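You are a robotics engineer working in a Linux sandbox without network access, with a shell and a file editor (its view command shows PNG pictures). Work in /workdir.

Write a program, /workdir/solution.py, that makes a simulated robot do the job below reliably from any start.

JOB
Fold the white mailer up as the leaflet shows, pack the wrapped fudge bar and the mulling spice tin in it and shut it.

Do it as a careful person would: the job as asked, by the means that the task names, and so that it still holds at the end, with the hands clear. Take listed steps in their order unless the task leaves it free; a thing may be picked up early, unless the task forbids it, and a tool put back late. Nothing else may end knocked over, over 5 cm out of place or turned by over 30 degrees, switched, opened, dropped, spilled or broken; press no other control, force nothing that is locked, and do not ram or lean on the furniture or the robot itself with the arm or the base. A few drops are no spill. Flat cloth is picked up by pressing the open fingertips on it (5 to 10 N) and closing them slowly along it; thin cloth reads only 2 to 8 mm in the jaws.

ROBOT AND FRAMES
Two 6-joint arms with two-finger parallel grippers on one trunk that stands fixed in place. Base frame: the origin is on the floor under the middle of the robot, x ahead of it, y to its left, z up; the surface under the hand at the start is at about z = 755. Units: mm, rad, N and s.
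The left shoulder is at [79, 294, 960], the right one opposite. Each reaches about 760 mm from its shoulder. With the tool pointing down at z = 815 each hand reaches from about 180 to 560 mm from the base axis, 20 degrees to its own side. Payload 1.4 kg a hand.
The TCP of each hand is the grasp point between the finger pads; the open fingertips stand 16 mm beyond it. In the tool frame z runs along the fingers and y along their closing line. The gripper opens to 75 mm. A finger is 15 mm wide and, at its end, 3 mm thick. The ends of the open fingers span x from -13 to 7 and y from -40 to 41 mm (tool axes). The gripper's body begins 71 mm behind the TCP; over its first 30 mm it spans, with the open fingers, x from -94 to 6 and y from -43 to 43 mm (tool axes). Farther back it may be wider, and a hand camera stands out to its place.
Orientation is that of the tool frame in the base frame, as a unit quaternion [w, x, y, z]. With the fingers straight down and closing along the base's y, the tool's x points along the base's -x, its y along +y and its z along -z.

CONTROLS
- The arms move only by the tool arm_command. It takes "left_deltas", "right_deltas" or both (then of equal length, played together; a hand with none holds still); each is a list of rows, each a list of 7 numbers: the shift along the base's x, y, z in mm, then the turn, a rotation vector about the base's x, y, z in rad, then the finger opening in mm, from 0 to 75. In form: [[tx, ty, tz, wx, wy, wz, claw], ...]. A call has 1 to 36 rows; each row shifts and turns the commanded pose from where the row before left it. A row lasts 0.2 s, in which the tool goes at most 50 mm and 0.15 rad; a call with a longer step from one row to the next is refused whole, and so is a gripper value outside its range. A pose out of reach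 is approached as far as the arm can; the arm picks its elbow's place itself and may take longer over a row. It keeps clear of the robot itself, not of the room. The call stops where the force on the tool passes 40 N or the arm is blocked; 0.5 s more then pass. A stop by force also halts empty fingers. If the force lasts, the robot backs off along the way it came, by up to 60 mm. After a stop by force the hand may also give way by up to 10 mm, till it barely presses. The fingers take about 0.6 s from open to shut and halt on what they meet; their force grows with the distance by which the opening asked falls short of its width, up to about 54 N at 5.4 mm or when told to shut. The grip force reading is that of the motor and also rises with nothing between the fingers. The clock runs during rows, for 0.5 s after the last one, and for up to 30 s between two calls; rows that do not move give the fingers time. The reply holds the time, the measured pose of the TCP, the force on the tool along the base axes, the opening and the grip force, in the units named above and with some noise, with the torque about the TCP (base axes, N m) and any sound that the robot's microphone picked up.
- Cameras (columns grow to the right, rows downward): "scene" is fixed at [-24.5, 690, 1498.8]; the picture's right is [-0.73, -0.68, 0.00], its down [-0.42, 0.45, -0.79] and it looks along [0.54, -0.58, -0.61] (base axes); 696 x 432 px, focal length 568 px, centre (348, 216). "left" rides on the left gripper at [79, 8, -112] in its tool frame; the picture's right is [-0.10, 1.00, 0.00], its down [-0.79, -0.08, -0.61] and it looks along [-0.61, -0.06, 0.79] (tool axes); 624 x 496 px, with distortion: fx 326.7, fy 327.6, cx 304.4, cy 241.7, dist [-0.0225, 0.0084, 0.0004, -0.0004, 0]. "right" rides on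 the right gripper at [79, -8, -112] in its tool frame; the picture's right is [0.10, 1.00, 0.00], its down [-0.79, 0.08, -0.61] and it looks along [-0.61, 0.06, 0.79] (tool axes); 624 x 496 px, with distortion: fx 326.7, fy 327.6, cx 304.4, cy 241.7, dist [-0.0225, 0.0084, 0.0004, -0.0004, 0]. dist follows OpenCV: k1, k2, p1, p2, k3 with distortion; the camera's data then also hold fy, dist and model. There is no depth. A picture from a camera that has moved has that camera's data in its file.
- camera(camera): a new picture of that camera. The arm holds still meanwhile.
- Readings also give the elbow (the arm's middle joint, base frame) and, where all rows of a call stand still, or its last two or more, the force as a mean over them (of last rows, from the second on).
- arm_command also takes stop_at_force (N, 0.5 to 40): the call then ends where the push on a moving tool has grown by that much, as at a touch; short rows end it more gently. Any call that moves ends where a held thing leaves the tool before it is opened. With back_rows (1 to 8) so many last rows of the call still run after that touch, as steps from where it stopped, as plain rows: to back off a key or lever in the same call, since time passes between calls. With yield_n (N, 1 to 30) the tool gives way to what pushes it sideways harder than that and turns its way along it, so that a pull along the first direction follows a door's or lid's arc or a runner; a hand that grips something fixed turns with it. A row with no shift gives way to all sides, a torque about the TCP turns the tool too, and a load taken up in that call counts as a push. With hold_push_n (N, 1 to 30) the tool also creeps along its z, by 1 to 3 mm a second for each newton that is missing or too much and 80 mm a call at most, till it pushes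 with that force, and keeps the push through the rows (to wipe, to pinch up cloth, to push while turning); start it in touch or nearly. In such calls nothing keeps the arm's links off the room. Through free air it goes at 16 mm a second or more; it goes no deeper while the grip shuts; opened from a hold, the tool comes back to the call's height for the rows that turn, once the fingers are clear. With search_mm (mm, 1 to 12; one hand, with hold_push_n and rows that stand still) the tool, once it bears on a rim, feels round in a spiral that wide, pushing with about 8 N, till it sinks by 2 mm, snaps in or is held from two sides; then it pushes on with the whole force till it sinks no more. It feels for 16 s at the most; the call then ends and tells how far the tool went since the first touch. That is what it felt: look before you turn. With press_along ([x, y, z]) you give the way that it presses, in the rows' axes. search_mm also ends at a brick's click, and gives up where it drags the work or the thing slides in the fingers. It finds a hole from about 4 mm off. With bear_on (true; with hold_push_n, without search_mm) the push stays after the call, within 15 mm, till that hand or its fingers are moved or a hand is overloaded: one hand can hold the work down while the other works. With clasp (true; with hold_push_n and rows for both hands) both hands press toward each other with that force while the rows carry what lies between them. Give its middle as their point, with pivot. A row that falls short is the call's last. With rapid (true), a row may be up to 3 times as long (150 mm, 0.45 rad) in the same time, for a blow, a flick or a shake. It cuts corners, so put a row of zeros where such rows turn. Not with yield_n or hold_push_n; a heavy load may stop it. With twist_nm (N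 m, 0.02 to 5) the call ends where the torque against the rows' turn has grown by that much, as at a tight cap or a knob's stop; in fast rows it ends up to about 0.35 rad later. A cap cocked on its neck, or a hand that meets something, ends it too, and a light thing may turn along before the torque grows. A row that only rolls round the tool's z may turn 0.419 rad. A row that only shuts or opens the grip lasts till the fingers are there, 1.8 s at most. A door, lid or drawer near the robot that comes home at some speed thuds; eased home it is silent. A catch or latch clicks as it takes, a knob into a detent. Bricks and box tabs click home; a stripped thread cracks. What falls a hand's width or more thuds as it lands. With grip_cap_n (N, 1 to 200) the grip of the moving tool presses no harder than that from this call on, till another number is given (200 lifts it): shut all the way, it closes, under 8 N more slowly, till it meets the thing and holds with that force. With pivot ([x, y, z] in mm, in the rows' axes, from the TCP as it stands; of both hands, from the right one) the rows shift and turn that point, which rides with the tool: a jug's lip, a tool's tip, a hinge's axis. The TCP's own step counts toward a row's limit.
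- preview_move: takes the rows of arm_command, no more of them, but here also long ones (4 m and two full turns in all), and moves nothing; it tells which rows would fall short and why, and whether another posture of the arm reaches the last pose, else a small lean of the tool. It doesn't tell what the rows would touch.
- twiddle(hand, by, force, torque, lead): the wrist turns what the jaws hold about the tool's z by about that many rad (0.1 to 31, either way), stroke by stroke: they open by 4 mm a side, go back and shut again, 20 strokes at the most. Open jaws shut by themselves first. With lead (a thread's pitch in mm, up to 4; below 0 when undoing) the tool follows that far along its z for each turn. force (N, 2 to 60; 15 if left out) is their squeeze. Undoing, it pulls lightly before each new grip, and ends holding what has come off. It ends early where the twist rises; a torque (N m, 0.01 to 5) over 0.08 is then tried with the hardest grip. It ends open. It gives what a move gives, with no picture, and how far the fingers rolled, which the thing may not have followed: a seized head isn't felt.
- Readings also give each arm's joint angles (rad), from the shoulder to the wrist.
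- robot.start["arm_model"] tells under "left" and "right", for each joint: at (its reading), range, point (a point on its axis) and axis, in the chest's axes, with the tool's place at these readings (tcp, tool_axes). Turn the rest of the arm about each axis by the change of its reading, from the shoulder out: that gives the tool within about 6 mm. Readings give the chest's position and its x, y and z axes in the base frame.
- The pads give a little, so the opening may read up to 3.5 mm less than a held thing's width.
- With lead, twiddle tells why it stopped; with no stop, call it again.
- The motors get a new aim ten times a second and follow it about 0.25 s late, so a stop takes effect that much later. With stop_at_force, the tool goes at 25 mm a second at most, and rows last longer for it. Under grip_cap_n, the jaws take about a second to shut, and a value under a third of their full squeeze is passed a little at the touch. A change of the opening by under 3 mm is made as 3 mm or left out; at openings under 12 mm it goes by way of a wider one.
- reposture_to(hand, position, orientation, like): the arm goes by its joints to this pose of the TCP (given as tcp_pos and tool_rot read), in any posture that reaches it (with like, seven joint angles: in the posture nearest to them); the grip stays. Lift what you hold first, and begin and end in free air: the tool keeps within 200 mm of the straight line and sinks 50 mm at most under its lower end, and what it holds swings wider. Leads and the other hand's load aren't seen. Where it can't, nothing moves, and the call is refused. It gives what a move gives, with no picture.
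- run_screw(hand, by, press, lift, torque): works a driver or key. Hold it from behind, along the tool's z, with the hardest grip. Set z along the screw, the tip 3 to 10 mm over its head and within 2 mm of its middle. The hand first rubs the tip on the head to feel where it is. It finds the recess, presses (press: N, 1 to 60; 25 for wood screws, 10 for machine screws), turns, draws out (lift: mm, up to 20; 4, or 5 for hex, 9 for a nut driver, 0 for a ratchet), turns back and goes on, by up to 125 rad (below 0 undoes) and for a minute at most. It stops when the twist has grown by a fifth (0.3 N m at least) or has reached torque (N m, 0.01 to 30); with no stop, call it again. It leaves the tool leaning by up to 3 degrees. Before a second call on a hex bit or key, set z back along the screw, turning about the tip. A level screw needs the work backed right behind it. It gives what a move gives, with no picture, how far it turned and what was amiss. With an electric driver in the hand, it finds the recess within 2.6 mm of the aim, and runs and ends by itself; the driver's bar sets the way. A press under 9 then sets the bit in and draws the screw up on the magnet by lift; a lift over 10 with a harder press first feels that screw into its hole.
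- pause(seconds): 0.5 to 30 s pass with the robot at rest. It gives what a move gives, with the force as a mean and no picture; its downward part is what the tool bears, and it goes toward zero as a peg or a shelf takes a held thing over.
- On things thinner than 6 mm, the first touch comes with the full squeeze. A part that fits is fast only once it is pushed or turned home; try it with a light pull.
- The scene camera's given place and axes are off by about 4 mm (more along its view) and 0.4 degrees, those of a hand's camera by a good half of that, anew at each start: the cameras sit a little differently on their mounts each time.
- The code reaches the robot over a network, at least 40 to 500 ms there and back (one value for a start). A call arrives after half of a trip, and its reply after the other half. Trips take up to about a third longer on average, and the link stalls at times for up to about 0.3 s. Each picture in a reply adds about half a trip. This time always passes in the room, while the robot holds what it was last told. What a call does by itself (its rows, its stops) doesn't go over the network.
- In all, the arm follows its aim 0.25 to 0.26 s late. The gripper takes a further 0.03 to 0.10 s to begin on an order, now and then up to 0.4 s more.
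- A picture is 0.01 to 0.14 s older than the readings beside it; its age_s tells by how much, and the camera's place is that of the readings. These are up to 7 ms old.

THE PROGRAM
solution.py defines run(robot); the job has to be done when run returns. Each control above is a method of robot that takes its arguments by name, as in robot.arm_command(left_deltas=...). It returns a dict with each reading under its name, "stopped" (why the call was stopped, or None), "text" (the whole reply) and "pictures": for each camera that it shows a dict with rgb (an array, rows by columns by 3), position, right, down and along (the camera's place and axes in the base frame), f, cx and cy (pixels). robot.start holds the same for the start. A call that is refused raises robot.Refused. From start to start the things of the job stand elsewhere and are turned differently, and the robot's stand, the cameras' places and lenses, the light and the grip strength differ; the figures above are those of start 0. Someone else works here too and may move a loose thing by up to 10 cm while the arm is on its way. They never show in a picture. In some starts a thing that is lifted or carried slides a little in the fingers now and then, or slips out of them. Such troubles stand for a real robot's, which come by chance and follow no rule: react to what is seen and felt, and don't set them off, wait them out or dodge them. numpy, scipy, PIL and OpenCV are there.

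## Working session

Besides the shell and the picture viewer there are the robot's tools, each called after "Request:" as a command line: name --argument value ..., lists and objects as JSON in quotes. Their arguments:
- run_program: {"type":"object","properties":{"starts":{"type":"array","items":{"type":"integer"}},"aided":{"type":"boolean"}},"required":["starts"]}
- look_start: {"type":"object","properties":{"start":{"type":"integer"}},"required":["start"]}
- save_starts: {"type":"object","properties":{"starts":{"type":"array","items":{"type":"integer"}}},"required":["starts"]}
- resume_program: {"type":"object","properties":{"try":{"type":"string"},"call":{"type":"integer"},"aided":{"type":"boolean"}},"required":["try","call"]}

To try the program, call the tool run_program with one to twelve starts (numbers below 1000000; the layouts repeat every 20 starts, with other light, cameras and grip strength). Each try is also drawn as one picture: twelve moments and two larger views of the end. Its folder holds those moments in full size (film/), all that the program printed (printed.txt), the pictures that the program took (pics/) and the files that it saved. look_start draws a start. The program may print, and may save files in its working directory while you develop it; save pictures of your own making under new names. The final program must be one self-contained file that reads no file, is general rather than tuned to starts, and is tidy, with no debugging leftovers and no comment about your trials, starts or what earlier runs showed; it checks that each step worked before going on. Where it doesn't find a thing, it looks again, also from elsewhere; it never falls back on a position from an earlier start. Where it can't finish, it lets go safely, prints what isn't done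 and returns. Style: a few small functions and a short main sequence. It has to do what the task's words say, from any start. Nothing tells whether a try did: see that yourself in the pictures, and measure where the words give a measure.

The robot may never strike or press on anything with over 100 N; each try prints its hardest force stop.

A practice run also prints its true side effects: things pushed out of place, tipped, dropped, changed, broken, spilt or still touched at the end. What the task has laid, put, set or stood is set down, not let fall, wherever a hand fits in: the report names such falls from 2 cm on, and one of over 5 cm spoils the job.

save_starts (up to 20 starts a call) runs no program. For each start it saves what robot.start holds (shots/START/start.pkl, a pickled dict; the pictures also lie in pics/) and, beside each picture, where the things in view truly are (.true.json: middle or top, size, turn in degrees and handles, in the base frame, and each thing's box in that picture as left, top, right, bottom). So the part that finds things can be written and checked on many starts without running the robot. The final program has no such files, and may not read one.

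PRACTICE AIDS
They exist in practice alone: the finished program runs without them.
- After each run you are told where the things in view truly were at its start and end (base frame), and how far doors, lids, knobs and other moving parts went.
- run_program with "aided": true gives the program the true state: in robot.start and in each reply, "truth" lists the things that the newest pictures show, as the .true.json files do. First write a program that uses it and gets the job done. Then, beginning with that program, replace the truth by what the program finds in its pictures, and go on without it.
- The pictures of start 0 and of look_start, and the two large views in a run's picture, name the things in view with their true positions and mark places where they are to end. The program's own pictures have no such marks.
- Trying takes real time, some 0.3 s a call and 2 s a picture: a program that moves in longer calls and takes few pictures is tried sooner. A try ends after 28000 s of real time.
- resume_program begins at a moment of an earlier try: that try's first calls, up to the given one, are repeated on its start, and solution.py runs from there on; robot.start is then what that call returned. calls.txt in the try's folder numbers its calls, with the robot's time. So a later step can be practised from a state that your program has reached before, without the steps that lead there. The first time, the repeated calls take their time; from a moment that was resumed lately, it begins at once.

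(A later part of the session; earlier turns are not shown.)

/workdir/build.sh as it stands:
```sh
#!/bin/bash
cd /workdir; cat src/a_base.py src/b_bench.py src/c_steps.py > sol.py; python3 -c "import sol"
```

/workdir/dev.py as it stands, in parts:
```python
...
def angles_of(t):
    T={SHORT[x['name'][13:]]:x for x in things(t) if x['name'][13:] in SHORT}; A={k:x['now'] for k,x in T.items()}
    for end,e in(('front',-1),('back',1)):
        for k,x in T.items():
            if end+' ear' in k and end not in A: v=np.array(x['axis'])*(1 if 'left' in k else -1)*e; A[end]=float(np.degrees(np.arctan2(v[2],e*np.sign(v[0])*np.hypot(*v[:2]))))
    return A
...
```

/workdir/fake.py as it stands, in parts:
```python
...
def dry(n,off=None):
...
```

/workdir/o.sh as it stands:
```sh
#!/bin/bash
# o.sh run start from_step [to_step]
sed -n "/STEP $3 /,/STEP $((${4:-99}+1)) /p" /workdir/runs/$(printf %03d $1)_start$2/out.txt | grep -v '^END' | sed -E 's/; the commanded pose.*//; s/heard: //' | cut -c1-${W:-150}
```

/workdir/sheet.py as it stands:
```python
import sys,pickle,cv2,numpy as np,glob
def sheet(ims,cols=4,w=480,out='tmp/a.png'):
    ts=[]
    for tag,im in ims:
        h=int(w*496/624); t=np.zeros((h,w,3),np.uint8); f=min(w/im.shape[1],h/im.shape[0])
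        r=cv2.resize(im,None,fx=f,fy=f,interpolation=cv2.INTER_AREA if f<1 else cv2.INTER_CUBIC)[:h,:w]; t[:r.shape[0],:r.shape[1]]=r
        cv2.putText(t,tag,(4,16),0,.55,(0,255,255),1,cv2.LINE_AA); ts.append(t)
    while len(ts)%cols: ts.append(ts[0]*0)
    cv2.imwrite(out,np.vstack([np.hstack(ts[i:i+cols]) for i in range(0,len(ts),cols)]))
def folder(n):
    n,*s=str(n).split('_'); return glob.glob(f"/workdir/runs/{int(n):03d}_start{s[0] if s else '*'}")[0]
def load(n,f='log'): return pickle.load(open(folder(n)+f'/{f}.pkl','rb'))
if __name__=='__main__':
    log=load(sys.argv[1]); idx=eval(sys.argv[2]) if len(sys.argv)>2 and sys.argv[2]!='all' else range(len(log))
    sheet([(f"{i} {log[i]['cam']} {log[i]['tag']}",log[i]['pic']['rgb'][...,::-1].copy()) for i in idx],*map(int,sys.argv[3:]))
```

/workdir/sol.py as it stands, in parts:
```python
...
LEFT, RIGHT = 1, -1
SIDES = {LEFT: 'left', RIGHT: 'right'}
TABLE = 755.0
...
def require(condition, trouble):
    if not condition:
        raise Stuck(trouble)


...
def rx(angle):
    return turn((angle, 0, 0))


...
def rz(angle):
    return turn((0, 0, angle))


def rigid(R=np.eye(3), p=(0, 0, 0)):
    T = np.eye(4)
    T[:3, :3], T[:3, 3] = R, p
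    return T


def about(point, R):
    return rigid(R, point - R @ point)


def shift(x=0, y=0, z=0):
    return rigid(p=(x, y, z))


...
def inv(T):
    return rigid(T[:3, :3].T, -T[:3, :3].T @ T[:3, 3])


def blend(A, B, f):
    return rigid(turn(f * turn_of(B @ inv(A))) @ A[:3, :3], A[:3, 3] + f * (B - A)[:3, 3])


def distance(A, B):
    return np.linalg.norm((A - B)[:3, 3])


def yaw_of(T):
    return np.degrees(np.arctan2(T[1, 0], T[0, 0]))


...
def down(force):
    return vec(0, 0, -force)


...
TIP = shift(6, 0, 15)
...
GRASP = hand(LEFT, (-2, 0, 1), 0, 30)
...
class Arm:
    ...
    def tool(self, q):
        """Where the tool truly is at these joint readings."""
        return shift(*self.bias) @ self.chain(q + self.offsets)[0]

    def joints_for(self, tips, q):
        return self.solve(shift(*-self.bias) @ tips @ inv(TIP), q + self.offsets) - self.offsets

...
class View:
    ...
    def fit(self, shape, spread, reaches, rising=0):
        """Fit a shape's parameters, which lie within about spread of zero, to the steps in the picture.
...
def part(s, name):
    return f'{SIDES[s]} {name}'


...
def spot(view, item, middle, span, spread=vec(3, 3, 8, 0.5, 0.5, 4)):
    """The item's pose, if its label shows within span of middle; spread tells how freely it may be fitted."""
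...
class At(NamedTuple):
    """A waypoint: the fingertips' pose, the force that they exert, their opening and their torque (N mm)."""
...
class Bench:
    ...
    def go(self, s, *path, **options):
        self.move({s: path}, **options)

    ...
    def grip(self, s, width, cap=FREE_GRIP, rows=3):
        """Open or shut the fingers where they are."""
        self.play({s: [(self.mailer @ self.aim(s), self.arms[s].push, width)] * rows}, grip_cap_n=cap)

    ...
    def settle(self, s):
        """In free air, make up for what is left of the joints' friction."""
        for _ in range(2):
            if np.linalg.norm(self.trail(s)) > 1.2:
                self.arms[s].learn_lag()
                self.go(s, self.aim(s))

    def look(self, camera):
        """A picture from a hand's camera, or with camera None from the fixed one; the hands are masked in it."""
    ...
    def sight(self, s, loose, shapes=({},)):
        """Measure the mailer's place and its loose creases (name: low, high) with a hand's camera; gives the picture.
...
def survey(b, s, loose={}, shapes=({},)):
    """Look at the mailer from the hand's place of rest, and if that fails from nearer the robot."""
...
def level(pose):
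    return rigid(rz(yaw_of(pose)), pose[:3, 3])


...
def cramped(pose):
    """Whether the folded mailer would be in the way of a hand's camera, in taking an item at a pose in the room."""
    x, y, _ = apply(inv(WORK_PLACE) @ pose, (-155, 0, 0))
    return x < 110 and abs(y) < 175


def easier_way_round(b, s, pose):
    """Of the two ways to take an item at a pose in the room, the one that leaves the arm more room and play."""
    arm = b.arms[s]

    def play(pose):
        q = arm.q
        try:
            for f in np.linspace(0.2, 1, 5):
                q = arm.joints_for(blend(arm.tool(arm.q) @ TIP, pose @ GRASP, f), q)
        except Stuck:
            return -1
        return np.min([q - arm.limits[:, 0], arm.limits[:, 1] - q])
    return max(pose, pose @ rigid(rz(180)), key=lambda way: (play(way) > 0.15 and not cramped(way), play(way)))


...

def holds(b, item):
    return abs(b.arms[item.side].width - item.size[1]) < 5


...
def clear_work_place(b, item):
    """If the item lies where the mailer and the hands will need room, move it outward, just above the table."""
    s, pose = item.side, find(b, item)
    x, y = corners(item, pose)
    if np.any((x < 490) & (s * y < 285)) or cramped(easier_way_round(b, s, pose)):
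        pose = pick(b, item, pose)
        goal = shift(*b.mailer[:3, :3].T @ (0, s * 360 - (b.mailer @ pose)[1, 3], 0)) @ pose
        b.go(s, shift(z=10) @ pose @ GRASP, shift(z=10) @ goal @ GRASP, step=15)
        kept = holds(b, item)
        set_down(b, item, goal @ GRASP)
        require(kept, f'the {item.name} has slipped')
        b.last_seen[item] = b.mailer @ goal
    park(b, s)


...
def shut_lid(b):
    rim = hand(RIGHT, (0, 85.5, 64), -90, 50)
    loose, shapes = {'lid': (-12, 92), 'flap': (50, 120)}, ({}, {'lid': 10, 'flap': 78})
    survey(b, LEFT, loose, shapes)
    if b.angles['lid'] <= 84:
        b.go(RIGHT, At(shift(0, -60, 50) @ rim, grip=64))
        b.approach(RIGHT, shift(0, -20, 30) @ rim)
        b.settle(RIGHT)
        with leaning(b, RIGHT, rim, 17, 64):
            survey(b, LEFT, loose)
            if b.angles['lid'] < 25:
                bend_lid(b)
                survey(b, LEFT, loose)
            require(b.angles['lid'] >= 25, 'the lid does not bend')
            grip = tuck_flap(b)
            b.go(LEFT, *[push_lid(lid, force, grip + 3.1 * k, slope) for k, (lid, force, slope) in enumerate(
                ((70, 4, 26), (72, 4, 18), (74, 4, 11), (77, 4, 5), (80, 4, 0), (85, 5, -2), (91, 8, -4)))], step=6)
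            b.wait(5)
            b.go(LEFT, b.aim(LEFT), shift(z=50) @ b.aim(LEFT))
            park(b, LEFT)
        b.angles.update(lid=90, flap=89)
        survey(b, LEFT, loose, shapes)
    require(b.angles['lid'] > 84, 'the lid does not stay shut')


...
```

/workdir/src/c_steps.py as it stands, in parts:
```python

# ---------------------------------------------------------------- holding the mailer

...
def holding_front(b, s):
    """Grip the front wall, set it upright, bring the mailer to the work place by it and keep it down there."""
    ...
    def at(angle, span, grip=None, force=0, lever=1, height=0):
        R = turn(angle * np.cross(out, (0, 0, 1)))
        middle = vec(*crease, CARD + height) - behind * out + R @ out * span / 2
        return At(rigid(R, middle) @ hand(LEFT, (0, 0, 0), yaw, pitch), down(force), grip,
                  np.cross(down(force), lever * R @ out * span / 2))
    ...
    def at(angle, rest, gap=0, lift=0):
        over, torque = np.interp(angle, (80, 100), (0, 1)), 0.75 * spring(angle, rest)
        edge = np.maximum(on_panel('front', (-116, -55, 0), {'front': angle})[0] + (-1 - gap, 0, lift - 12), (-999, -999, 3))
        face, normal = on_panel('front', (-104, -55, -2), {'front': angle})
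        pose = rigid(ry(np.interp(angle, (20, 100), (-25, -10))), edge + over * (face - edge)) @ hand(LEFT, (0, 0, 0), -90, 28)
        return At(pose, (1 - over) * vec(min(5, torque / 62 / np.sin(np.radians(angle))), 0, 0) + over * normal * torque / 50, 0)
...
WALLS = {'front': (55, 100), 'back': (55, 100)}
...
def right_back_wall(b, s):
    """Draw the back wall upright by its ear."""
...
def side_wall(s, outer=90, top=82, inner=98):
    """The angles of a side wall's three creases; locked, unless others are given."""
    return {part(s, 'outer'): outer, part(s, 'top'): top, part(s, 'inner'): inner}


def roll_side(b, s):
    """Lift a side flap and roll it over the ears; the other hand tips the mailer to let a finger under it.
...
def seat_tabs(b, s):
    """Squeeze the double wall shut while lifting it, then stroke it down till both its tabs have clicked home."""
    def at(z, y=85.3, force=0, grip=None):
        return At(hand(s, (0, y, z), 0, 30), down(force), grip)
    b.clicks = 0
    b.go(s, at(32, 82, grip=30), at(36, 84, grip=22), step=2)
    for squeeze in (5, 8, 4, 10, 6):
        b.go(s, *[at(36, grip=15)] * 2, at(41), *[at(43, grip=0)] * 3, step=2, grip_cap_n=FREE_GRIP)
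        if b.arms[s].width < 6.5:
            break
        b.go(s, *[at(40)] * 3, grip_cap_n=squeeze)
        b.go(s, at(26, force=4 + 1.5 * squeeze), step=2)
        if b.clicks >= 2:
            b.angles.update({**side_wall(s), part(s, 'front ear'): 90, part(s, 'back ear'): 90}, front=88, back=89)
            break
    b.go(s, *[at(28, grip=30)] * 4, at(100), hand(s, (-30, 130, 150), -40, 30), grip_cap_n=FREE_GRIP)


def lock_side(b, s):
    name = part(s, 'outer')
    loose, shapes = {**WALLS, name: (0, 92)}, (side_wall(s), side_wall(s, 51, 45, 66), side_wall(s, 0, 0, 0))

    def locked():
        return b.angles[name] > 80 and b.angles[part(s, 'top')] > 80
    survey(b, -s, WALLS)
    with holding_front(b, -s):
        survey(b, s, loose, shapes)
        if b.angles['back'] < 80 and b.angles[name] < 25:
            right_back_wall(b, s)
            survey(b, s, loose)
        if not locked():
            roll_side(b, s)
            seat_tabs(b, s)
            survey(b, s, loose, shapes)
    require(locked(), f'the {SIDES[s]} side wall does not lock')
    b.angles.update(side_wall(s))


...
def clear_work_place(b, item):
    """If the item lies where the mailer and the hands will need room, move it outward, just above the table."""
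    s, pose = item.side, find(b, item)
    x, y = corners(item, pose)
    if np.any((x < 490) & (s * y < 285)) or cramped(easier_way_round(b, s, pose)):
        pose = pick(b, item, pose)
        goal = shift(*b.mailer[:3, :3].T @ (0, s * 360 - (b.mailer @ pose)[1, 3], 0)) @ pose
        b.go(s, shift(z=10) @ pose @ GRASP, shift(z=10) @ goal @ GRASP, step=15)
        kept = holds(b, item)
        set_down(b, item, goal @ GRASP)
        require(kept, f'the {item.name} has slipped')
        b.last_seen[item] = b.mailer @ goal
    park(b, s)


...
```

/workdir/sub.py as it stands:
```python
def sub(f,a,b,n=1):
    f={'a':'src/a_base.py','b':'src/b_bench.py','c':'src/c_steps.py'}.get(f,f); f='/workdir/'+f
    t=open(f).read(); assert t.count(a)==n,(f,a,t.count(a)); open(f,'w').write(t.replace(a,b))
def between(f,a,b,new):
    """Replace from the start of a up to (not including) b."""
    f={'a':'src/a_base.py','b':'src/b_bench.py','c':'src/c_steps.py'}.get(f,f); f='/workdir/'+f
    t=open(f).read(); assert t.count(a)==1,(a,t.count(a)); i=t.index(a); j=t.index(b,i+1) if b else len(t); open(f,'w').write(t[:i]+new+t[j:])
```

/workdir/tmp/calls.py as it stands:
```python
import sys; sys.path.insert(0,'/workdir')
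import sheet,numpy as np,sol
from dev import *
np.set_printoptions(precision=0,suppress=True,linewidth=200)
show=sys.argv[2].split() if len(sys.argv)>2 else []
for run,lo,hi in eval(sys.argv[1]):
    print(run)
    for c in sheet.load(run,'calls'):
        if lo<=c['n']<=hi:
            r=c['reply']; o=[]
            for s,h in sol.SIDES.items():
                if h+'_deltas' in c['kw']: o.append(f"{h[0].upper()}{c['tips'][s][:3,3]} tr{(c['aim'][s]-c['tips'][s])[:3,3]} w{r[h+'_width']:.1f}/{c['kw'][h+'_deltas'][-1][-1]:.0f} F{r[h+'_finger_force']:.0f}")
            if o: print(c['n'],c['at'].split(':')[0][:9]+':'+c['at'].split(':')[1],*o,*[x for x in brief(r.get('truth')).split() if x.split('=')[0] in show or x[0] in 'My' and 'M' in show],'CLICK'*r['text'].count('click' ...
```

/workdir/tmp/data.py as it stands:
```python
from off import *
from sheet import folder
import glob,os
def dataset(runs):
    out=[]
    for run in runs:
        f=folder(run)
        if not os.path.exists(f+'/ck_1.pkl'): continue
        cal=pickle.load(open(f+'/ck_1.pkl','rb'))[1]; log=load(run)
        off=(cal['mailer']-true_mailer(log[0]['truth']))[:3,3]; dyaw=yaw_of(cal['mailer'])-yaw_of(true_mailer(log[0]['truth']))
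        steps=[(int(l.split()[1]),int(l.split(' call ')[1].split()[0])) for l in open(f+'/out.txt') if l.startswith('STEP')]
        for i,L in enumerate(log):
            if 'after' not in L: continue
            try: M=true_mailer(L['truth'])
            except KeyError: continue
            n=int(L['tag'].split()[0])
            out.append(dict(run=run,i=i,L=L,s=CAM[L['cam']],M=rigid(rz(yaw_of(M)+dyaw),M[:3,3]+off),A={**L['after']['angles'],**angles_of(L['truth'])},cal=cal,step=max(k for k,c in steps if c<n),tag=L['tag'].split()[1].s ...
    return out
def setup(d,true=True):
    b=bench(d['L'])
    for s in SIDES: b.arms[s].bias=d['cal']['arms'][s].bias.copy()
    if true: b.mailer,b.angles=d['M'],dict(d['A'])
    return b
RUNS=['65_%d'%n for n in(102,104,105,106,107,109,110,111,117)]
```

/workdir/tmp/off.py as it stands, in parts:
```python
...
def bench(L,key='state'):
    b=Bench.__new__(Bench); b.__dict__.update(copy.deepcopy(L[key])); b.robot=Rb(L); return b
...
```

```bash
cd /workdir; python3 - <<'E'
from sub import *
between('c','def lock_side','# ------','''def lock_side(b, s):
    """A side wall is locked once both its tabs have been heard to click."""
    name = part(s, 'outer')
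    loose, shapes = {**WALLS, name: (0, 92)}, (side_wall(s, 0, 0, 0), side_wall(s, 51, 45, 66))
    if b.clicks < 2:
        survey(b, -s, WALLS)
        with holding_front(b, -s):
            survey(b, s, loose, shapes)
            if b.angles['back'] < 83 and b.angles[name] < 25:
                right_back_wall(b, s)
                survey(b, s, loose)
            roll_side(b, s)
            seat_tabs(b, s)
    require(b.clicks >= 2, f'the {SIDES[s]} side wall does not lock')
    b.angles.update({**side_wall(s), part(s, 'front ear'): 90, part(s, 'back ear'): 90}, front=88, back=89)
    b.clicks = 0


''')
sub('c','''    b.clicks = 0
    b.go(s, at(32, 82''','''    b.go(s, at(32, 82''')
sub('c','''            b.angles.update({**side_wall(s), part(s, 'front ear'): 90, part(s, 'back ear'): 90}, front=88, back=89)
            break''','''            break''')
E
./build.sh; cd tmp; cat ov.py; grep -h "shut_lid" ../runs/066_start12[138]/out.txt | cut -c1-150; OMP_NUM_THREADS=1 python3 ov.py "[('67_120',70),('67_135',83),('67_102',71),('67_138',-1)]" 2 624
```

```text
from data import *
from sheet import sheet
from dev import ab
def overlay(d,true=False,z=2,full=False):
    s=d['s']; b=setup(d,true)
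    try: v=b.sight(s,{} if true else d['L']['loose'])
    except Stuck: v=b.look(s)
    cam=inv(b.mailer)@v.pose
    im=cv2.resize((255*(v.rgb[...,::-1]/255.)**.7).astype('u1'),None,fx=z,fy=z,interpolation=cv2.INTER_CUBIC); P=[]
    for E,c in zip(mailer_edges(cam,b.angles),((0,0,255),(255,100,0))):
        for p in v.project(apply(inv(cam),E)[:,0]): cv2.circle(im,tuple(int(x) for x in np.clip((p+.5)*z,-9999,9999)),2,c,-1); P.append(p)
    P=np.array(P); lo=np.maximum(P.min(0)-15,0)*z; hi=(P.max(0)+15)*z
    return im[int(lo[1]):int(hi[1]),int(lo[0]):int(hi[0])]
if __name__=='__main__':
    want=eval(sys.argv[1]); D={(d['run'],d['i']):d for d in dataset({w[0] for w in want})}
    sheet([(str(w),overlay(D[w[:2]],*w[2:])) for w in want],int(sys.argv[2]),int(sys.argv[3]),'/workdir/tmp/a.png')
 #76 437 shut_lid:1387 L 0.75 0.76 M382,3,1 d2,5 err4,5,1 h-2 lid=1/1 flap=73/74
 #77 440 shut_lid:1389 R 0.75 0.74 M380,-2,1 d-2,-5 err2,0,1 h4
 #78 445 shut_lid:1393 L 0.74 0.73 M382,2,0 d3,3 err4,4,0 h-1
 #79 465 shut_lid:1405 L 0.86 M379,4,2 d-3,2 err3,4,-0 h-1 lid=90/91 flap=74
 #73 436 shut_lid:1387 L 0.79 0.78 M386,1,0 d2,3 err-2,7,0 h2 lid=2/1 flap=74/75
 #74 439 shut_lid:1389 R 0.81 0.81 M384,-2,0 d-2,-3 err-4,4,0 h1
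 #75 444 shut_lid:1393 L 0.69 0.71 M385,0,1 d1,2 err-4,5,1 h3
 #76 465 shut_lid:1405 L 0.21 0.71 M369,8,9 d-16,8 err-3,6,1 h3 lid=41/40 flap=81/83
 #77 467 shut_lid:1405 L 0.74 0.74 M369,6,8 d-1,-2 err-3,4,0 h3 lid=41/40 flap=82/83
 #78 471 shut_lid:1387 L 0.71 0.71 M369,5,8 d0,-1 err-3,3,0 h3 lid=40/40 flap=81/83
 #79 474 shut_lid:1389 R 0.75 0.76 M368,7,8 d-1,3 err-4,5,0 h0
 #80 479 shut_lid:1393 L 0.68 0.67 M373,9,10 d5,1 err-3,3,0 h3
 #81 499 shut_lid:1405 L 0.77 0.79 M374,10,10 d2,1 err-3,3,1 h4 lid=87 flap=77
 #79 475 shut_lid:1387 L 0.79 0.79 M381,3,0 d1,5 err-9,-3,0 h-1 lid=1/-1 flap=76/78
 #80 478 shut_lid:1389 R 0.84 M379,-2,0 d-3,-4 err-11,-8,0 h2
 #81 483 shut_lid:1393 L 0.79 0.79 M381,2,0 d3,4 err-9,-4,0 h-1
 #82 503 shut_lid:1405 L 0.62 0.78 M371,1,4 d-11,-1 err-10,-7,-0 h2 lid=88 flap=66Traceback (most recent call last):
  File "/workdir/tmp/ov.py", line 16, in <module>
    sheet([(str(w),overlay(D[w[:2]],*w[2:])) for w in want],int(sys.argv[2]),int(sys.argv[3]),'/workdir/tmp/a.png')
                           ~^^^^^^^
KeyError: ('67_138', -1)
```

```bash
cd /workdir/tmp; OMP_NUM_THREADS=1 python3 ov.py "[('67_120',70),('67_135',83),('67_102',71),('66_128',82)]" 2 560
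```

```text
(no output)
```

View /workdir/tmp/a.png

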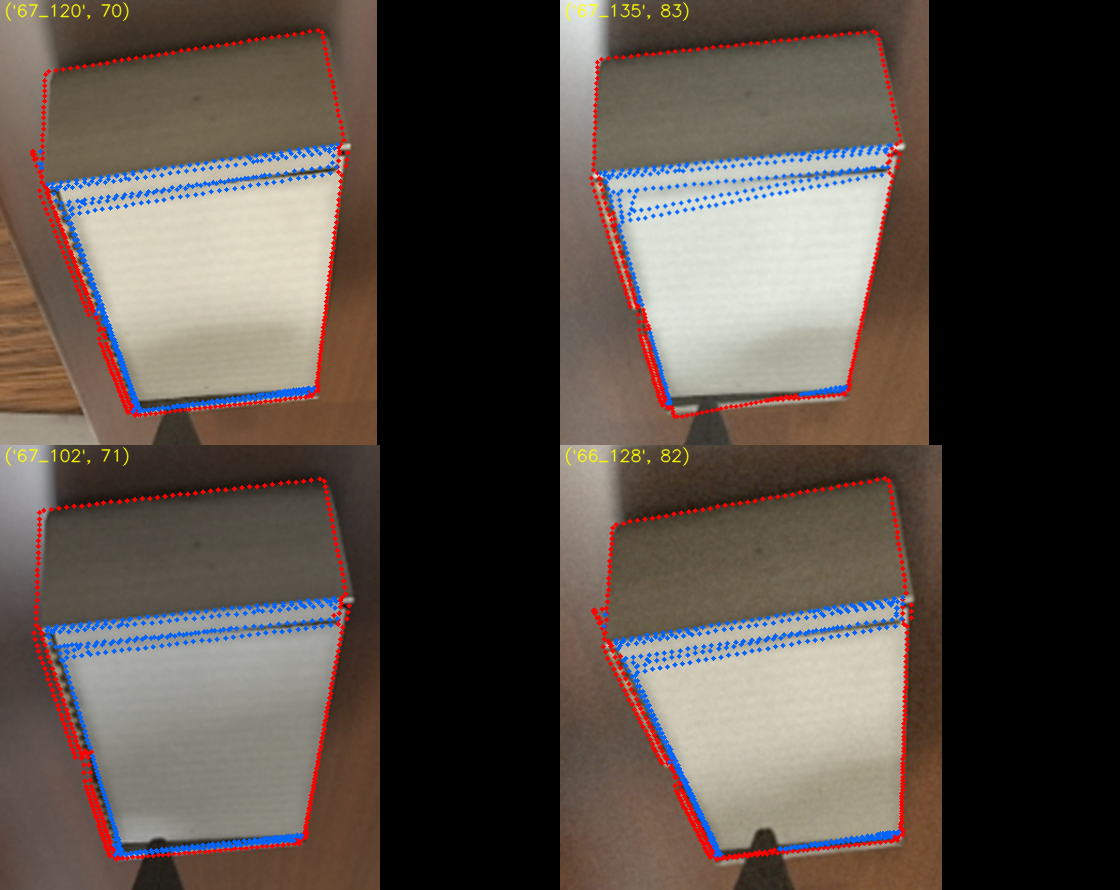

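```bash
cd /workdir/tmp; cat > e15.py <<'E'
from data import *
import sol,sys,time
from multiprocessing import Pool
R=['66_%d'%n for n in(120,121,123,128,132,139)]+['67_%d'%n for n in(120,135,102)]
D=[d for d in dataset(R) if d['tag']=='shut_lid' and d['s']==1 and d['L']['state']['angles']['lid']>80]
FIT=[]; fit=sol.fit_mailer
def fit2(*a,**k): r=fit(*a,**k); FIT.append(f"{r[2]:.2f}:{r[1]['lid']:.0f}"); return r
sol.fit_mailer=fit2
def one(d):
    o=[]
    for loose,shapes in (({'lid':(20,92)},({'lid':91,'flap':88,'back':90},{'lid':45,'flap':80})),):
        b=bench(d['L']); del FIT[:]
        try: b.sight(1,loose,shapes)
        except Stuck: pass
        o.append(' '.join(FIT)+f" -> {b.angles['lid']:.0f}")
    T=angles_of(d['L']['truth'])
    return f"{d['run']}#{d['i']} true {T.get('lid',0):.0f} "+' | '.join(o)
if __name__=='__main__':
  with Pool(2) as p: print('\n'.join(p.map(one,D)))
E
OMP_NUM_THREADS=1 python3 e15.py; cd ..; grep -h "^END" runs/06[67]_start1{21,23,28,20,35,02}/out.txt | cut -c1-200; python3 tmp/calls.py "[('67_120',470,478),('67_135',528,535),('67_138',494,502)]" "M lid flap back"
```

```text
66_120#86 true -8 0.01:91 0.01:80 0.00:45 0.00:89 0.03:91 0.06:63 0.05:45 0.06:66 0.47:88 0.45:86 0.45:44 0.41:82 -> 90
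66_120#87 true -0 0.09:90 0.13:72 0.12:47 0.14:74 0.28:94 0.30:65 0.20:44 0.24:71 0.37:92 0.40:83 0.37:48 0.43:84 -> 90
66_120#88 true -0 0.01:91 0.04:51 0.06:48 0.12:49 0.24:86 0.23:86 0.16:48 0.16:66 0.23:86 0.25:82 0.16:48 0.16:66 -> 90
66_120#89 true -0 0.09:92 0.13:72 0.11:48 0.12:72 0.27:94 0.32:63 0.20:44 0.24:68 0.35:94 0.39:80 0.40:49 0.37:93 -> 90
66_120#90 true -0 0.02:91 0.05:50 0.05:45 0.12:51 0.13:91 0.26:82 0.16:48 0.19:59 0.19:84 0.19:79 0.16:48 0.19:59 -> 90
66_120#91 true -0 0.09:90 0.10:70 0.11:49 0.12:74 0.25:93 0.30:69 0.21:45 0.23:68 0.34:93 0.41:80 0.38:46 0.37:28 -> 90
66_121#79 true 91 0.85:89 0.85:89 0.53:45 0.83:87 -> 89
66_123#76 true 40 0.20:92 0.20:89 0.21:40 0.18:91 0.52:89 0.65:40 0.71:41 0.70:41 -> 41
66_123#81 true 0 0.87:87 0.86:86 0.52:45 0.76:83 -> 87
66_128#82 true 0 0.68:91 0.82:89 0.37:42 0.75:87 -> 89
66_132#83 true -9 0.00:91 0.00:80 0.00:45 0.00:89 0.05:91 0.04:68 0.03:45 0.02:74 0.41:87 0.38:87 0.38:42 0.41:43 -> 90
66_132#84 true -1 0.08:89 0.10:69 0.12:49 0.10:76 0.18:93 0.25:79 0.19:41 0.21:78 0.39:93 0.41:87 0.21:42 0.31:87 -> 90
66_132#85 true -1 0.01:91 0.05:51 0.02:47 0.05:52 0.15:91 0.24:56 0.11:44 0.15:57 0.19:84 0.21:78 0.18:41 0.19:59 -> 90
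66_132#86 true -1 0.08:90 0.12:52 0.07:44 0.12:55 0.16:91 0.23:78 0.20:41 0.19:78 0.15:86 0.16:28 0.29:45 0.32:90 -> 90
66_132#87 true -1 0.01:90 0.05:51 0.02:46 0.06:54 0.14:91 0.23:55 0.10:44 0.11:55 0.20:84 0.21:79 0.17:46 0.20:60 -> 90
66_132#88 true -1 0.09:84 0.09:68 0.07:44 0.11:72 0.18:90 0.26:77 0.19:41 0.24:80 0.15:87 0.16:27 0.25:42 0.26:42 -> 90
66_139#91 true 1 0.04:91 0.06:34 0.05:44 0.06:41 0.23:91 0.23:91 0.24:47 0.25:31 0.35:90 0.34:90 0.24:45 0.28:89 -> 90
66_139#92 true 10 0.25:87 0.25:87 0.17:43 0.23:90 0.14:91 0.17:66 0.15:48 0.18:21 0.24:92 0.25:86 0.15:46 0.16:46 -> 90
66_139#93 true 10 0.03:91 0.07:53 0.05:46 0.07:60 0.18:90 0.16:75 0.09:45 0.16:85 0.19:87 0.24:83 0.25:47 0.40:81 -> 90
66_139#94 true 10 0.23:87 0.23:87 0.18:43 0.24:92 0.15:90 0.13:67 0.17:48 0.17:48 0.10:91 0.12:46 0.23:48 0.23:48 -> 90
66_139#95 true 10 0.04:91 0.09:55 0.06:46 0.09:63 0.18:89 0.20:83 0.10:45 0.17:84 0.24:83 0.24:83 0.26:46 0.43:82 -> 90
66_139#96 true 10 0.24:87 0.24:87 0.17:42 0.25:91 0.15:90 0.18:68 0.17:48 0.16:48 0.23:90 0.24:83 0.20:45 0.25:87 -> 90
67_120#70 true 91 0.83:88 0.84:88 0.56:43 0.75:86 -> 88
67_120#71 true 91 0.84:86 0.84:87 0.54:46 0.76:83 -> 86
67_135#83 true 0 0.60:86 0.59:86 0.42:44 0.62:87 0.85:86 0.86:87 0.51:49 0.77:83 -> 87
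67_102#71 true 0 0.83:87 0.84:87 0.51:45 0.75:83 -> 87
END all done 465 M376,0,0 y2 t0 back=91 front=89 LBE=90 LFE=90 LI=95 LO=90 LT=84 LW=93 lid=91 RBE=90 RFE=90 RI=97 RO=90 RT=82 RW=91
END all done 499 M377,7,0 y9 t0 back=91 front=89 LBE=90 LFE=90 LI=95 LO=90 LT=84 LW=91 RBE=90 RFE=90 RI=97 RO=90 RT=82 RW=90
END all done 503 M381,8,0 y4 t0 back=91 front=89 LBE=90 LFE=90 LI=96 LO=90 LT=83 LW=91 RBE=90 RFE=90 RI=98 RO=90 RT=81 RW=90
END FAILED 15 shut the lid 588 M340,145,0 y2 t0 back=89 flap=83 front=90 LBE=90 LI=98 LT=81 LW=90 RBE=90 RI=94 RT=86 RW=90
END all done 482 M378,5,0 y3 t0 back=91 front=89 LBE=90 LFE=90 LI=97 LO=90 LT=83 LW=92 lid=91 RBE=90 RFE=90 RI=96 RO=90 RT=84 RW=89
END FAILED 5 fold the back wall up 261 M333,-18,1 y18 t0 back=44 front=86 LBE=1 LFE=-13 LW=25 RBE=-1 RFE=-13 RT=-1
END all done 535 M386,11,0 y1 t0 back=91 front=89 LBE=90 LFE=90 LI=97 LO=90 LT=82 LW=91 RBE=90 RFE=90 RI=98 RO=90 RT=82 RW=91
END all done 468 M372,-8,0 y-1 t0 back=91 front=89 LBE=90 LFE=90 LI=97 LO=90 LT=82 LW=93 RBE=90 RFE=90 RI=97 RO=90 RT=82 RW=91
67_120
470 tuck_flap:1410 L[-31.   5.  76.] tr[ 5. -5.  5.] w37.2/38 F2 M378,4,0 y3 back=91 flap=114 lid=75  
471 shut_lid:1429 L[-40.   4.  66.] tr[-3. -4. -0.] w56.6/57 F0 M378,5,0 y3 back=91 flap=88 lid=92  
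473 shut_lid:1432 L[-42.   1. 116.] tr[-1. -1. -1.] w56.9/57 F0 M378,5,0 y3 back=91 flap=88 lid=91  
474 shut_lid:1433 L[-11. 150. 194.] tr[ 1.  0. -4.] w0.0/0 F41 M378,5,0 y3 back=91 flap=88 lid=91  
475 leaning:823 R[ -1. -87. 135.] tr[ 1. -2. -1.] w64.3/64 F0 M378,5,0 y3 back=91 flap=88 lid=91  
476 leaning:824 R[ -11. -151.  189.] tr[1. 1. 1.] w0.0/0 F42 M378,5,0 y3 back=91 lid=91  
477 shut_lid:1435 L[-11. 150. 194.] tr[ 1.  0. -4.] w0.0/0 F41 M378,5,0 y3 back=91 lid=91  
67_135
528 shut_lid:1429 L[-40.   3.  67.] tr[-3. -3. -2.] w56.6/57 F0 M384,3,0 y1 back=91 flap=88 lid=91  
530 shut_lid:1432 L[-43.   1. 116.] tr[ 1. -1. -1.] w56.6/57 F0 M385,3,0 y1 back=91 flap=88 lid=91  
531 shut_lid:1433 L[-13. 148. 190.] tr[3. 2. 0.] w0.0/0 F41 M385,3,0 y1 back=91 flap=88 lid=91  
532 leaning:823 R[  0. -85. 133.] tr[ 0. -1.  1.] w64.0/64 F0 M386,11,0 y1 back=91 flap=88 lid=91  
533 leaning:824 R[  -9. -147.  189.] tr[-1. -3.  1.] w0.0/0 F40 M386,11,0 y1 back=91  
534 shut_lid:1435 L[-13. 148. 191.] tr[ 3.  2. -1.] w0.0/0 F41 M386,11,0 y1 back=91  
67_138
494 tuck_flap:1410 L[-25.   1.  80.] tr[-1. -1.  1.] w38.1/38 F2 M392,-2,0 y-1 back=91 flap=107 lid=70  
495 shut_lid:1429 L[-41.   4.  63.] tr[-2. -4.  2.] w57.0/57 F0 M392,-2,0 y-1 back=91 flap=88 lid=91  
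497 shut_lid:1432 L[-44.   3. 113.] tr[ 1. -3.  2.] w57.0/57 F0 M392,-2,0 y-1 back=91 flap=89 lid=90  
498 shut_lid:1433 L[-12. 151. 190.] tr[ 2. -1. -0.] w0.0/0 F41 M392,-2,0 y-1 back=91 flap=89 lid=90  
499 leaning:823 R[  0. -92. 135.] tr[ 1.  2. -1.] w63.6/64 F0 M392,-2,0 y-1 back=91 flap=94 lid=86  
500 leaning:824 R[ -10. -154.  190.] tr[0. 4. 0.] w0.0/0 F42 M392,-2,0 y-1 back=91  
501 shut_lid:1435 L[-12. 152. 191.] tr[ 2. -1. -1.] w0.0/0 F42 M392,-2,0 y-1 back=91  
```

```bash
cd /workdir; python3 - <<'E'
from sub import *
sub('c','''    loose, shapes = {'lid': (-12, 92), 'flap': (50, 120)}, ({}, {'lid': 10, 'flap': 78})
    survey(b, LEFT, loose, shapes)
    if b.angles['lid'] <= 84:''','''    loose = {'lid': (-12, 92), 'flap': (50, 120)}
    survey(b, LEFT, loose, ({}, {'lid': 10, 'flap': 78}))
    if b.angles['lid'] < 82:''')
sub('c','''        b.angles.update(lid=90, flap=89)
        survey(b, LEFT, loose, shapes)
    require(b.angles['lid'] > 84, 'the lid does not stay shut')''','''        b.angles.update(back=90, lid=91, flap=88)
        survey(b, LEFT, {'lid': (20, 92)}, ({}, {'lid': 45, 'flap': 80}))
    require(b.angles['lid'] >= 82, 'the lid does not stay shut')''')
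E
./build.sh; ./o.sh 67 134 11 | head -8 | cut -c1-200; grep calib runs/067_start134/out.txt; cat > tmp/r1.py <<'E'
import sys; sys.path.insert(0,'/workdir')
import pickle,numpy as np,sol
from sol import *
np.set_printoptions(precision=0,suppress=True,linewidth=200)
n,st=pickle.load(open('/workdir/runs/067_start134/ck_11.pkl','rb'))
arm=st['arms'][-1]
print(arm.points, np.degrees(arm.limits))
def margin(tips):
    q=arm.q
    try:
        for f in np.linspace(0.2, 1, 5): q = arm.joints_for(blend(arm.tool(arm.q) @ TIP, tips, f), q)
    except Stuck: return ' --- '
    m=np.degrees(np.minimum(q - arm.limits[:, 0], arm.limits[:, 1] - q)); return f'{m.min():3.0f}J{m.argmin()+1}'
for (x,y,yaw) in((570,-233,-88),(565,-311,-96),(589,-282,-66),(558,-237,-100),(600,-250,-90),(620,-250,-90)):
  for flip in(0,180):
    pose=rigid(rz(yaw+flip),(x,y,TABLE))
    print(x,y,yaw+flip,*['| '+' '.join(margin(shift(-0.3*h*pose[0,0],-0.3*h*pose[1,0],h)@pose@rigid(rx(r*(1 if flip==0 else -1)))@GRASP) for h in(70,45,28,0)) for r in(0,8,15)])
E
python3 tmp/r1.py
```

```text
STEP 11 pack the spice tin call 341 t738 real1225
 #55 343 pack:1294 R 0.80 0.80 M388,-2,-2 d0,2 err-5,1,0 h5 RT!82/0
 #56 345 look_inside:1167 R 0.62 0.62 0.63 0.63 0.63 0.63 M389,-3,-1 d1,-1 err-4,0,1 h3 front=87/88 lid=2/-1 RO!90/0 RT!82/0
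 #56 345 look_inside:1168 spice tin None true [ 576. -230.  764.] y-88.0 t0
 #57 348 look_on_table:1179 spice tin [ 569. -235.  755.] y93 true [ 576. -230.  764.] y-88.0 t0
Trouble: the right hand cannot reach [ 577. -260.  839.]
 #58 352 pack:1294 R 0.81 0.82 M390,-2,-1 d0,1 err-3,1,1 h4 RT!82/0
 #59 354 look_inside:1167 R 0.63 0.65 0.63 0.65 0.63 0.65 M388,-2,-1 d-2,-0 err-5,1,1 h5 front=88/88 lid=0/-1 RO!90/0 RT!82/0
 calib 0.92 0.97 0.95 0.99 0.92 0.97 0.95 0.96 rms 0.65 [[-0.1, 0.2, 0.1, 3.2, 1.1, -0.1], [0.5, 0.1, 0.2, -0.8, 1.9, 1.2]] [ 6. -0.  0.] [-6.  0.  2.] [420. 131.]
[[  60. -300.  919.]
 [  79. -307.  960.]
 [ 107. -317. 1222.]
 [ 344. -401. 1205.]
 [ 381. -414. 1131.]
 [ 343. -401. 1095.]] [[-148.  173.]
 [ -88.  118.]
 [   2.  175.]
 [ -88.   88.]
 [   2.  178.]
 [-118.  118.]]
570 -233 -88 |  ---   ---   ---   ---  |  12J4  14J6  15J6  16J6 |  13J6  14J6  15J6  16J6
570 -233 92 |   1J4  10J4  14J4  20J4 |  24J6  25J6  26J6  27J6 |  24J6  25J6  26J6  27J6
565 -311 -96 |  ---   ---   ---   ---  |  ---   ---   ---   ---  |  ---   ---   ---   --- 
565 -311 84 |   7J4  13J4  17J4  23J4 |  23J6  24J6  25J6  26J6 |  23J6  24J6  25J6  26J6
589 -282 -66 |  22J4  27J4  30J4  34J4 |  40J4  45J4  48J4  49J6 |  46J6  47J6  48J6  49J6
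589 -282 114 |  ---   ---   ---   ---  |  ---   ---   ---   ---  |  ---   -9J6  -8J6  -7J6
558 -237 -100 |  ---   ---   ---   ---  |  ---   ---   ---   ---  |  ---   ---   ---   --- 
558 -237 80 |  24J4  29J4  32J4  37J4 |  38J6  39J6  39J6  41J6 |  38J6  39J6  40J6  41J6
600 -250 -90 |  ---   ---   ---   ---  |  ---   ---   ---   ---  |  ---   ---   ---   --- 
600 -250 90 |  ---   ---   ---   ---  |  16J4  22J4  26J6  27J6 |  24J6  25J6  26J6  27J6
620 -250 -90 |  ---   ---   ---   ---  |  ---   ---   ---   ---  |  ---   ---   ---   --- 
620 -250 90 |  ---   ---   ---   ---  |  ---   ---   ---   21J4 |  24J6  25J6  26J6  27J6
```

```bash
cd /workdir; python3 - <<'E'
from sub import *
between('c','def easier_way_round','def holds(','''def hovering(pose, height):
    """The fingertips' pose over an item, from which the hand's camera sees it."""
    return shift(z=height) @ pose @ shift(x=-0.3 * height) @ GRASP


def easiest_way(b, s, pose):
    """How to turn and lean the hand, to take an item at a pose in the room: as upright as leaves the arm some play."""
    arm = b.arms[s]

    def ease(way):
        path = [blend(arm.tool(arm.q) @ TIP, hovering(pose @ way, 70), f) for f in np.linspace(0.2, 1, 5)]
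        joints = [arm.q]
        try:
            for tips in path + [pose @ way @ GRASP]:
                joints.append(arm.joints_for(tips, joints[-1]))
        except Stuck:
            return -np.inf
        play = np.degrees(np.min([joints[-2:] - arm.limits[:, 0], arm.limits[:, 1] - joints[-2:]]))
        return min(play, 14) + play / 100 - way[2, 3] - 6 * cramped(pose @ way)
    return max((rigid(rz(yaw) @ rx(lean), (0, 0, abs(lean) / 2)) for yaw in (0, 180) for lean in range(-12, 13, 6)), key=ease)


def pick(b, item, pose):
    """Home in on the item, which was seen at a pose in the room, and grip it softly. Gives its pose in the mailer's frame."""
    s, width = item.side, item.size[1]
    way, pose, height = easiest_way(b, s, level(pose)), inv(b.mailer) @ level(pose), 70
    for _ in range(6):
        b.go(s, At(hovering(pose @ way, height), grip=75))
        b.settle(s)
        seen = spot(b.look(s), item, b.mailer @ pose, 50)
        require(seen is not None, f'the {item.name} is not where it was seen')
        seen = inv(b.mailer) @ level(seen)
        seen = min(seen, seen @ rigid(rz(180)), key=lambda turned: abs(yaw_of(inv(pose) @ turned)))
        steady, pose = distance(seen, pose) < 8 and abs(yaw_of(inv(pose) @ seen)) < 8, seen
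        if steady and height < 70:
            break
        height = 28 if steady else 70
    tips = pose @ way @ GRASP
    b.go(s, At(tips, grip=width + 16), At(tips, down(2)), step=6)
    b.go(s, *[At(tips, down(1), width + 8)] * 2)
    b.grip(s, 0, 5, rows=6)
    require(holds(b, item), f'the {item.name} is not between the fingers')
    return pose @ way


''')
sub('c','cramped(easier_way_round(b, s, pose))','cramped(pose @ easiest_way(b, s, pose))')
E
./build.sh; cat > tmp/r2.py <<'E'
import sys; sys.path.insert(0,'/workdir')
import fake,sol,numpy as np
from sol import *
ew=sol.easiest_way
def ew2(b,s,pose):
    w=ew(b,s,pose); P=pose@w; print('  ','LR'[s<0],P[:2,3],f'yaw{yaw_of(P):.0f} lean{2*w[2,3]:.0f}',end=';'); return w
sol.easiest_way=ew2
for n in map(int,sys.argv[1:]):
    print(n,end=' '); b=fake.dry(n); seen={}
    for w,ss,rec,A,M in b.log:
        for s in ss:
            m=np.min([r[s][2] for r in rec],0)
            if m.min()<5: seen[w,s]=min(seen.get((w,s),(99,)),(round(m.min()),f'J{m.argmin()+1}'))
    print('\n  limits',*[f'{w}{"LR"[s<0]} {j}:{m}' for (w,s),(m,j) in seen.items()],sep='; ')
E
export OMP_NUM_THREADS=1; (python3 tmp/r2.py 0 1 2 3 4 5 6 7 8 9 > tmp/o1.txt 2>&1 & python3 tmp/r2.py 10 11 12 13 14 15 16 17 18 19 > tmp/o2.txt 2>&1; wait); cat tmp/o1.txt tmp/o2.txt | paste - - | cut -c1-260
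```

```text
0    L [578. 450.] yaw44 lean0;   R [ 589. -282.] yaw-66 lean0;   L [578. 450.] yaw44 lean0;   R [ 589. -282.] yaw-66 lean0;	  limits
1    L [493. 380.] yaw13 lean0;   R [ 490. -304.] yaw12 lean0;   L [493. 380.] yaw13 lean0;   R [ 490. -304.] yaw12 lean0;	  limits
2    L [381. 311.] yaw21 lean0;   R [ 403. -379.] yaw-94 lean0;   L [381. 360.] yaw21 lean0;   R [ 403. -379.] yaw-94 lean0;	  limits; find_mailer:803R J4:4
3    L [454. 312.] yaw-7 lean0;   R [ 457. -337.] yaw82 lean0;   L [454. 312.] yaw-7 lean0;   R [ 457. -337.] yaw82 lean0;	  limits; find_mailer:803R J4:4
4    L [534. 345.] yaw-58 lean0;   R [ 528. -298.] yaw85 lean0;   L [534. 345.] yaw-58 lean0;   R [ 528. -298.] yaw85 lean0;	  limits
5    L [511. 474.] yaw87 lean0;   R [ 544. -192.] yaw-44 lean0;   R [ 544. -192.] yaw-44 lean0;   L [511. 474.] yaw87 lean0;   R [ 544. -360.] yaw-44 lean0;	  limits
6    L [445. 435.] yaw-35 lean0;   R [ 476. -184.] yaw85 lean0;   L [445. 435.] yaw-35 lean0;   R [ 476. -360.] yaw-95 lean0;	  limits
7    L [521. 329.] yaw1 lean0;   R [ 544. -294.] yaw88 lean0;   L [521. 329.] yaw1 lean0;   R [ 544. -294.] yaw88 lean0;	  limits
8    L [434. 368.] yaw-12 lean0;   R [ 404. -239.] yaw87 lean0;   L [434. 368.] yaw-12 lean0;   R [ 404. -360.] yaw-93 lean0;	  limits
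9    L [388. 474.] yaw20 lean0;   R [ 479. -289.] yaw77 lean0;   L [388. 474.] yaw20 lean0;   R [ 479. -360.] yaw77 lean0;	  limits
10    L [585. 492.] yaw-29 lean0;   R [ 580. -200.] yaw90 lean6;   L [585. 492.] yaw-29 lean0;   R [ 580. -200.] yaw90 lean6;	  limits
11    L [428. 413.] yaw25 lean0;   R [ 401. -192.] yaw86 lean0;   L [428. 413.] yaw25 lean0;   R [ 401. -360.] yaw-94 lean0;	  limits
12    L [466. 458.] yaw-39 lean0;   R [ 513. -240.] yaw-71 lean0;   L [466. 458.] yaw-39 lean0;   R [ 513. -360.] yaw-71 lean0;	  limits
13    L [556. 348.] yaw-9 lean0;   R [ 565. -311.] yaw84 lean6;   L [556. 348.] yaw-9 lean0;   R [ 565. -311.] yaw84 lean6;	  limits
14    L [508. 504.] yaw87 lean0;   R [ 580. -200.] yaw90 lean6;   L [508. 504.] yaw87 lean0;   R [ 580. -200.] yaw90 lean6;	  limits
15    L [384. 406.] yaw-44 lean0;   R [ 430. -225.] yaw97 lean0;   L [384. 406.] yaw-44 lean0;   R [ 430. -360.] yaw-83 lean0;	  limits; clear_work_place:1261R J6:2; set_down:1249R J6:2; set_down:1250R J6:2; set_down:1251R J6:0
16    L [478. 421.] yaw41 lean0;   R [ 537. -223.] yaw-66 lean0;   R [ 537. -223.] yaw-66 lean0;   L [478. 421.] yaw41 lean0;   R [ 537. -360.] yaw-66 lean0;	  limits
17    L [461. 478.] yaw103 lean0;   R [ 527. -219.] yaw63 lean0;   L [461. 478.] yaw103 lean0;   R [ 527. -360.] yaw63 lean0;	  limits; find_mailer:803L J4:3
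18    L [369. 288.] yaw62 lean0;   R [ 405. -413.] yaw-88 lean0;   L [369. 360.] yaw62 lean0;   R [ 405. -413.] yaw-88 lean0;	  limits; find_mailer:803R J4:5
19    L [408. 457.] yaw16 lean0;   R [ 486. -292.] yaw-70 lean0;   L [408. 457.] yaw16 lean0;   R [ 486. -360.] yaw-70 lean0;	  limits
```

```bash
cd /workdir; python3 - <<'E'
from sub import *
sub('c','''        pose = pick(b, item, pose)
        goal = shift(*b.mailer[:3, :3].T @ (0, s * 360 - (b.mailer @ pose)[1, 3], 0)) @ pose
''','''        pose, shoulder = pick(b, item, pose), b.arms[s].points[0]
        x, y, _ = (b.mailer @ pose)[:3, 3]
        goal = inv(b.mailer) @ about(shoulder, rz(np.degrees((s * 360 - y) / (x - shoulder[0])))) @ b.mailer @ pose
''')
sub('c','move it outward, just above the table','swing it outward, just above the table')
E
./build.sh; export OMP_NUM_THREADS=1; (python3 tmp/r2.py 2 5 6 8 9 11 > tmp/o1.txt 2>&1 & python3 tmp/r2.py 12 15 16 17 18 19 > tmp/o2.txt 2>&1; wait); cat tmp/o1.txt tmp/o2.txt | paste - - | cut -c1-260; python3 clr.py "wing lid table" 15 | grep -i "fold_ear"; cat mk.sh
```

```text
2    L [381. 311.] yaw21 lean0;   R [ 403. -379.] yaw-94 lean0;   L [376. 360.] yaw30 lean0;   R [ 403. -379.] yaw-94 lean0;	  limits; find_mailer:803R J4:4
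5    L [511. 474.] yaw87 lean0;   R [ 544. -192.] yaw-44 lean0;   R [ 544. -192.] yaw-44 lean0;   L [511. 474.] yaw87 lean0;   R [ 552. -363.] yaw-64 lean0;	  limits
6    L [445. 435.] yaw-35 lean0;   R [ 476. -184.] yaw85 lean0;   L [445. 435.] yaw-35 lean0;   R [ 487. -365.] yaw61 lean0;	  limits
8    L [434. 368.] yaw-12 lean0;   R [ 404. -239.] yaw87 lean0;   L [434. 368.] yaw-12 lean0;   R [ 404. -361.] yaw67 lean0;	  limits
9    L [388. 474.] yaw20 lean0;   R [ 479. -289.] yaw77 lean0;   L [388. 474.] yaw20 lean0;   R [ 475. -360.] yaw67 lean0;	  limits
11    L [428. 413.] yaw25 lean0;   R [ 401. -192.] yaw86 lean0;   L [428. 413.] yaw25 lean0;   R [ 412. -366.] yaw58 lean0;	  limits
12    L [466. 458.] yaw-39 lean0;   R [ 513. -240.] yaw-71 lean0;   L [466. 458.] yaw-39 lean0;   R [ 513. -361.] yaw-86 lean0;	  limits
15    L [384. 406.] yaw-44 lean0;   R [ 430. -225.] yaw97 lean0;   L [384. 406.] yaw-44 lean0;   R [ 432. -362.] yaw76 lean0;	  limits
16    L [478. 421.] yaw41 lean0;   R [ 537. -223.] yaw-66 lean0;   R [ 537. -223.] yaw-66 lean0;   L [478. 421.] yaw41 lean0;   R [ 539. -361.] yaw-82 lean0;	  limits
17    L [461. 478.] yaw103 lean0;   R [ 527. -219.] yaw63 lean0;   L [461. 478.] yaw103 lean0;   R [ 530. -362.] yaw46 lean0;	  limits; find_mailer:803L J4:3
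18    L [369. 288.] yaw62 lean0;   R [ 405. -413.] yaw-88 lean0;   L [363. 360.] yaw75 lean0;   R [ 405. -413.] yaw-88 lean0;	  limits; find_mailer:803R J4:5
19    L [408. 457.] yaw16 lean0;   R [ 486. -292.] yaw-70 lean0;   L [408. 457.] yaw16 lean0;   R [ 482. -360.] yaw-79 lean0;	  limits
   fold_ear:1040 R cam/table -3
   fold_ear:1043 R cam/table -1
#!/bin/bash
# mk.sh "kwargs": dev solution.py round the current sol.py
cd /workdir; ./build.sh; printf "import sys\nsys.path.insert(0,'/workdir')\nimport devrun\ndef run(robot): devrun.main(robot,$1)\n" > solution.py
```

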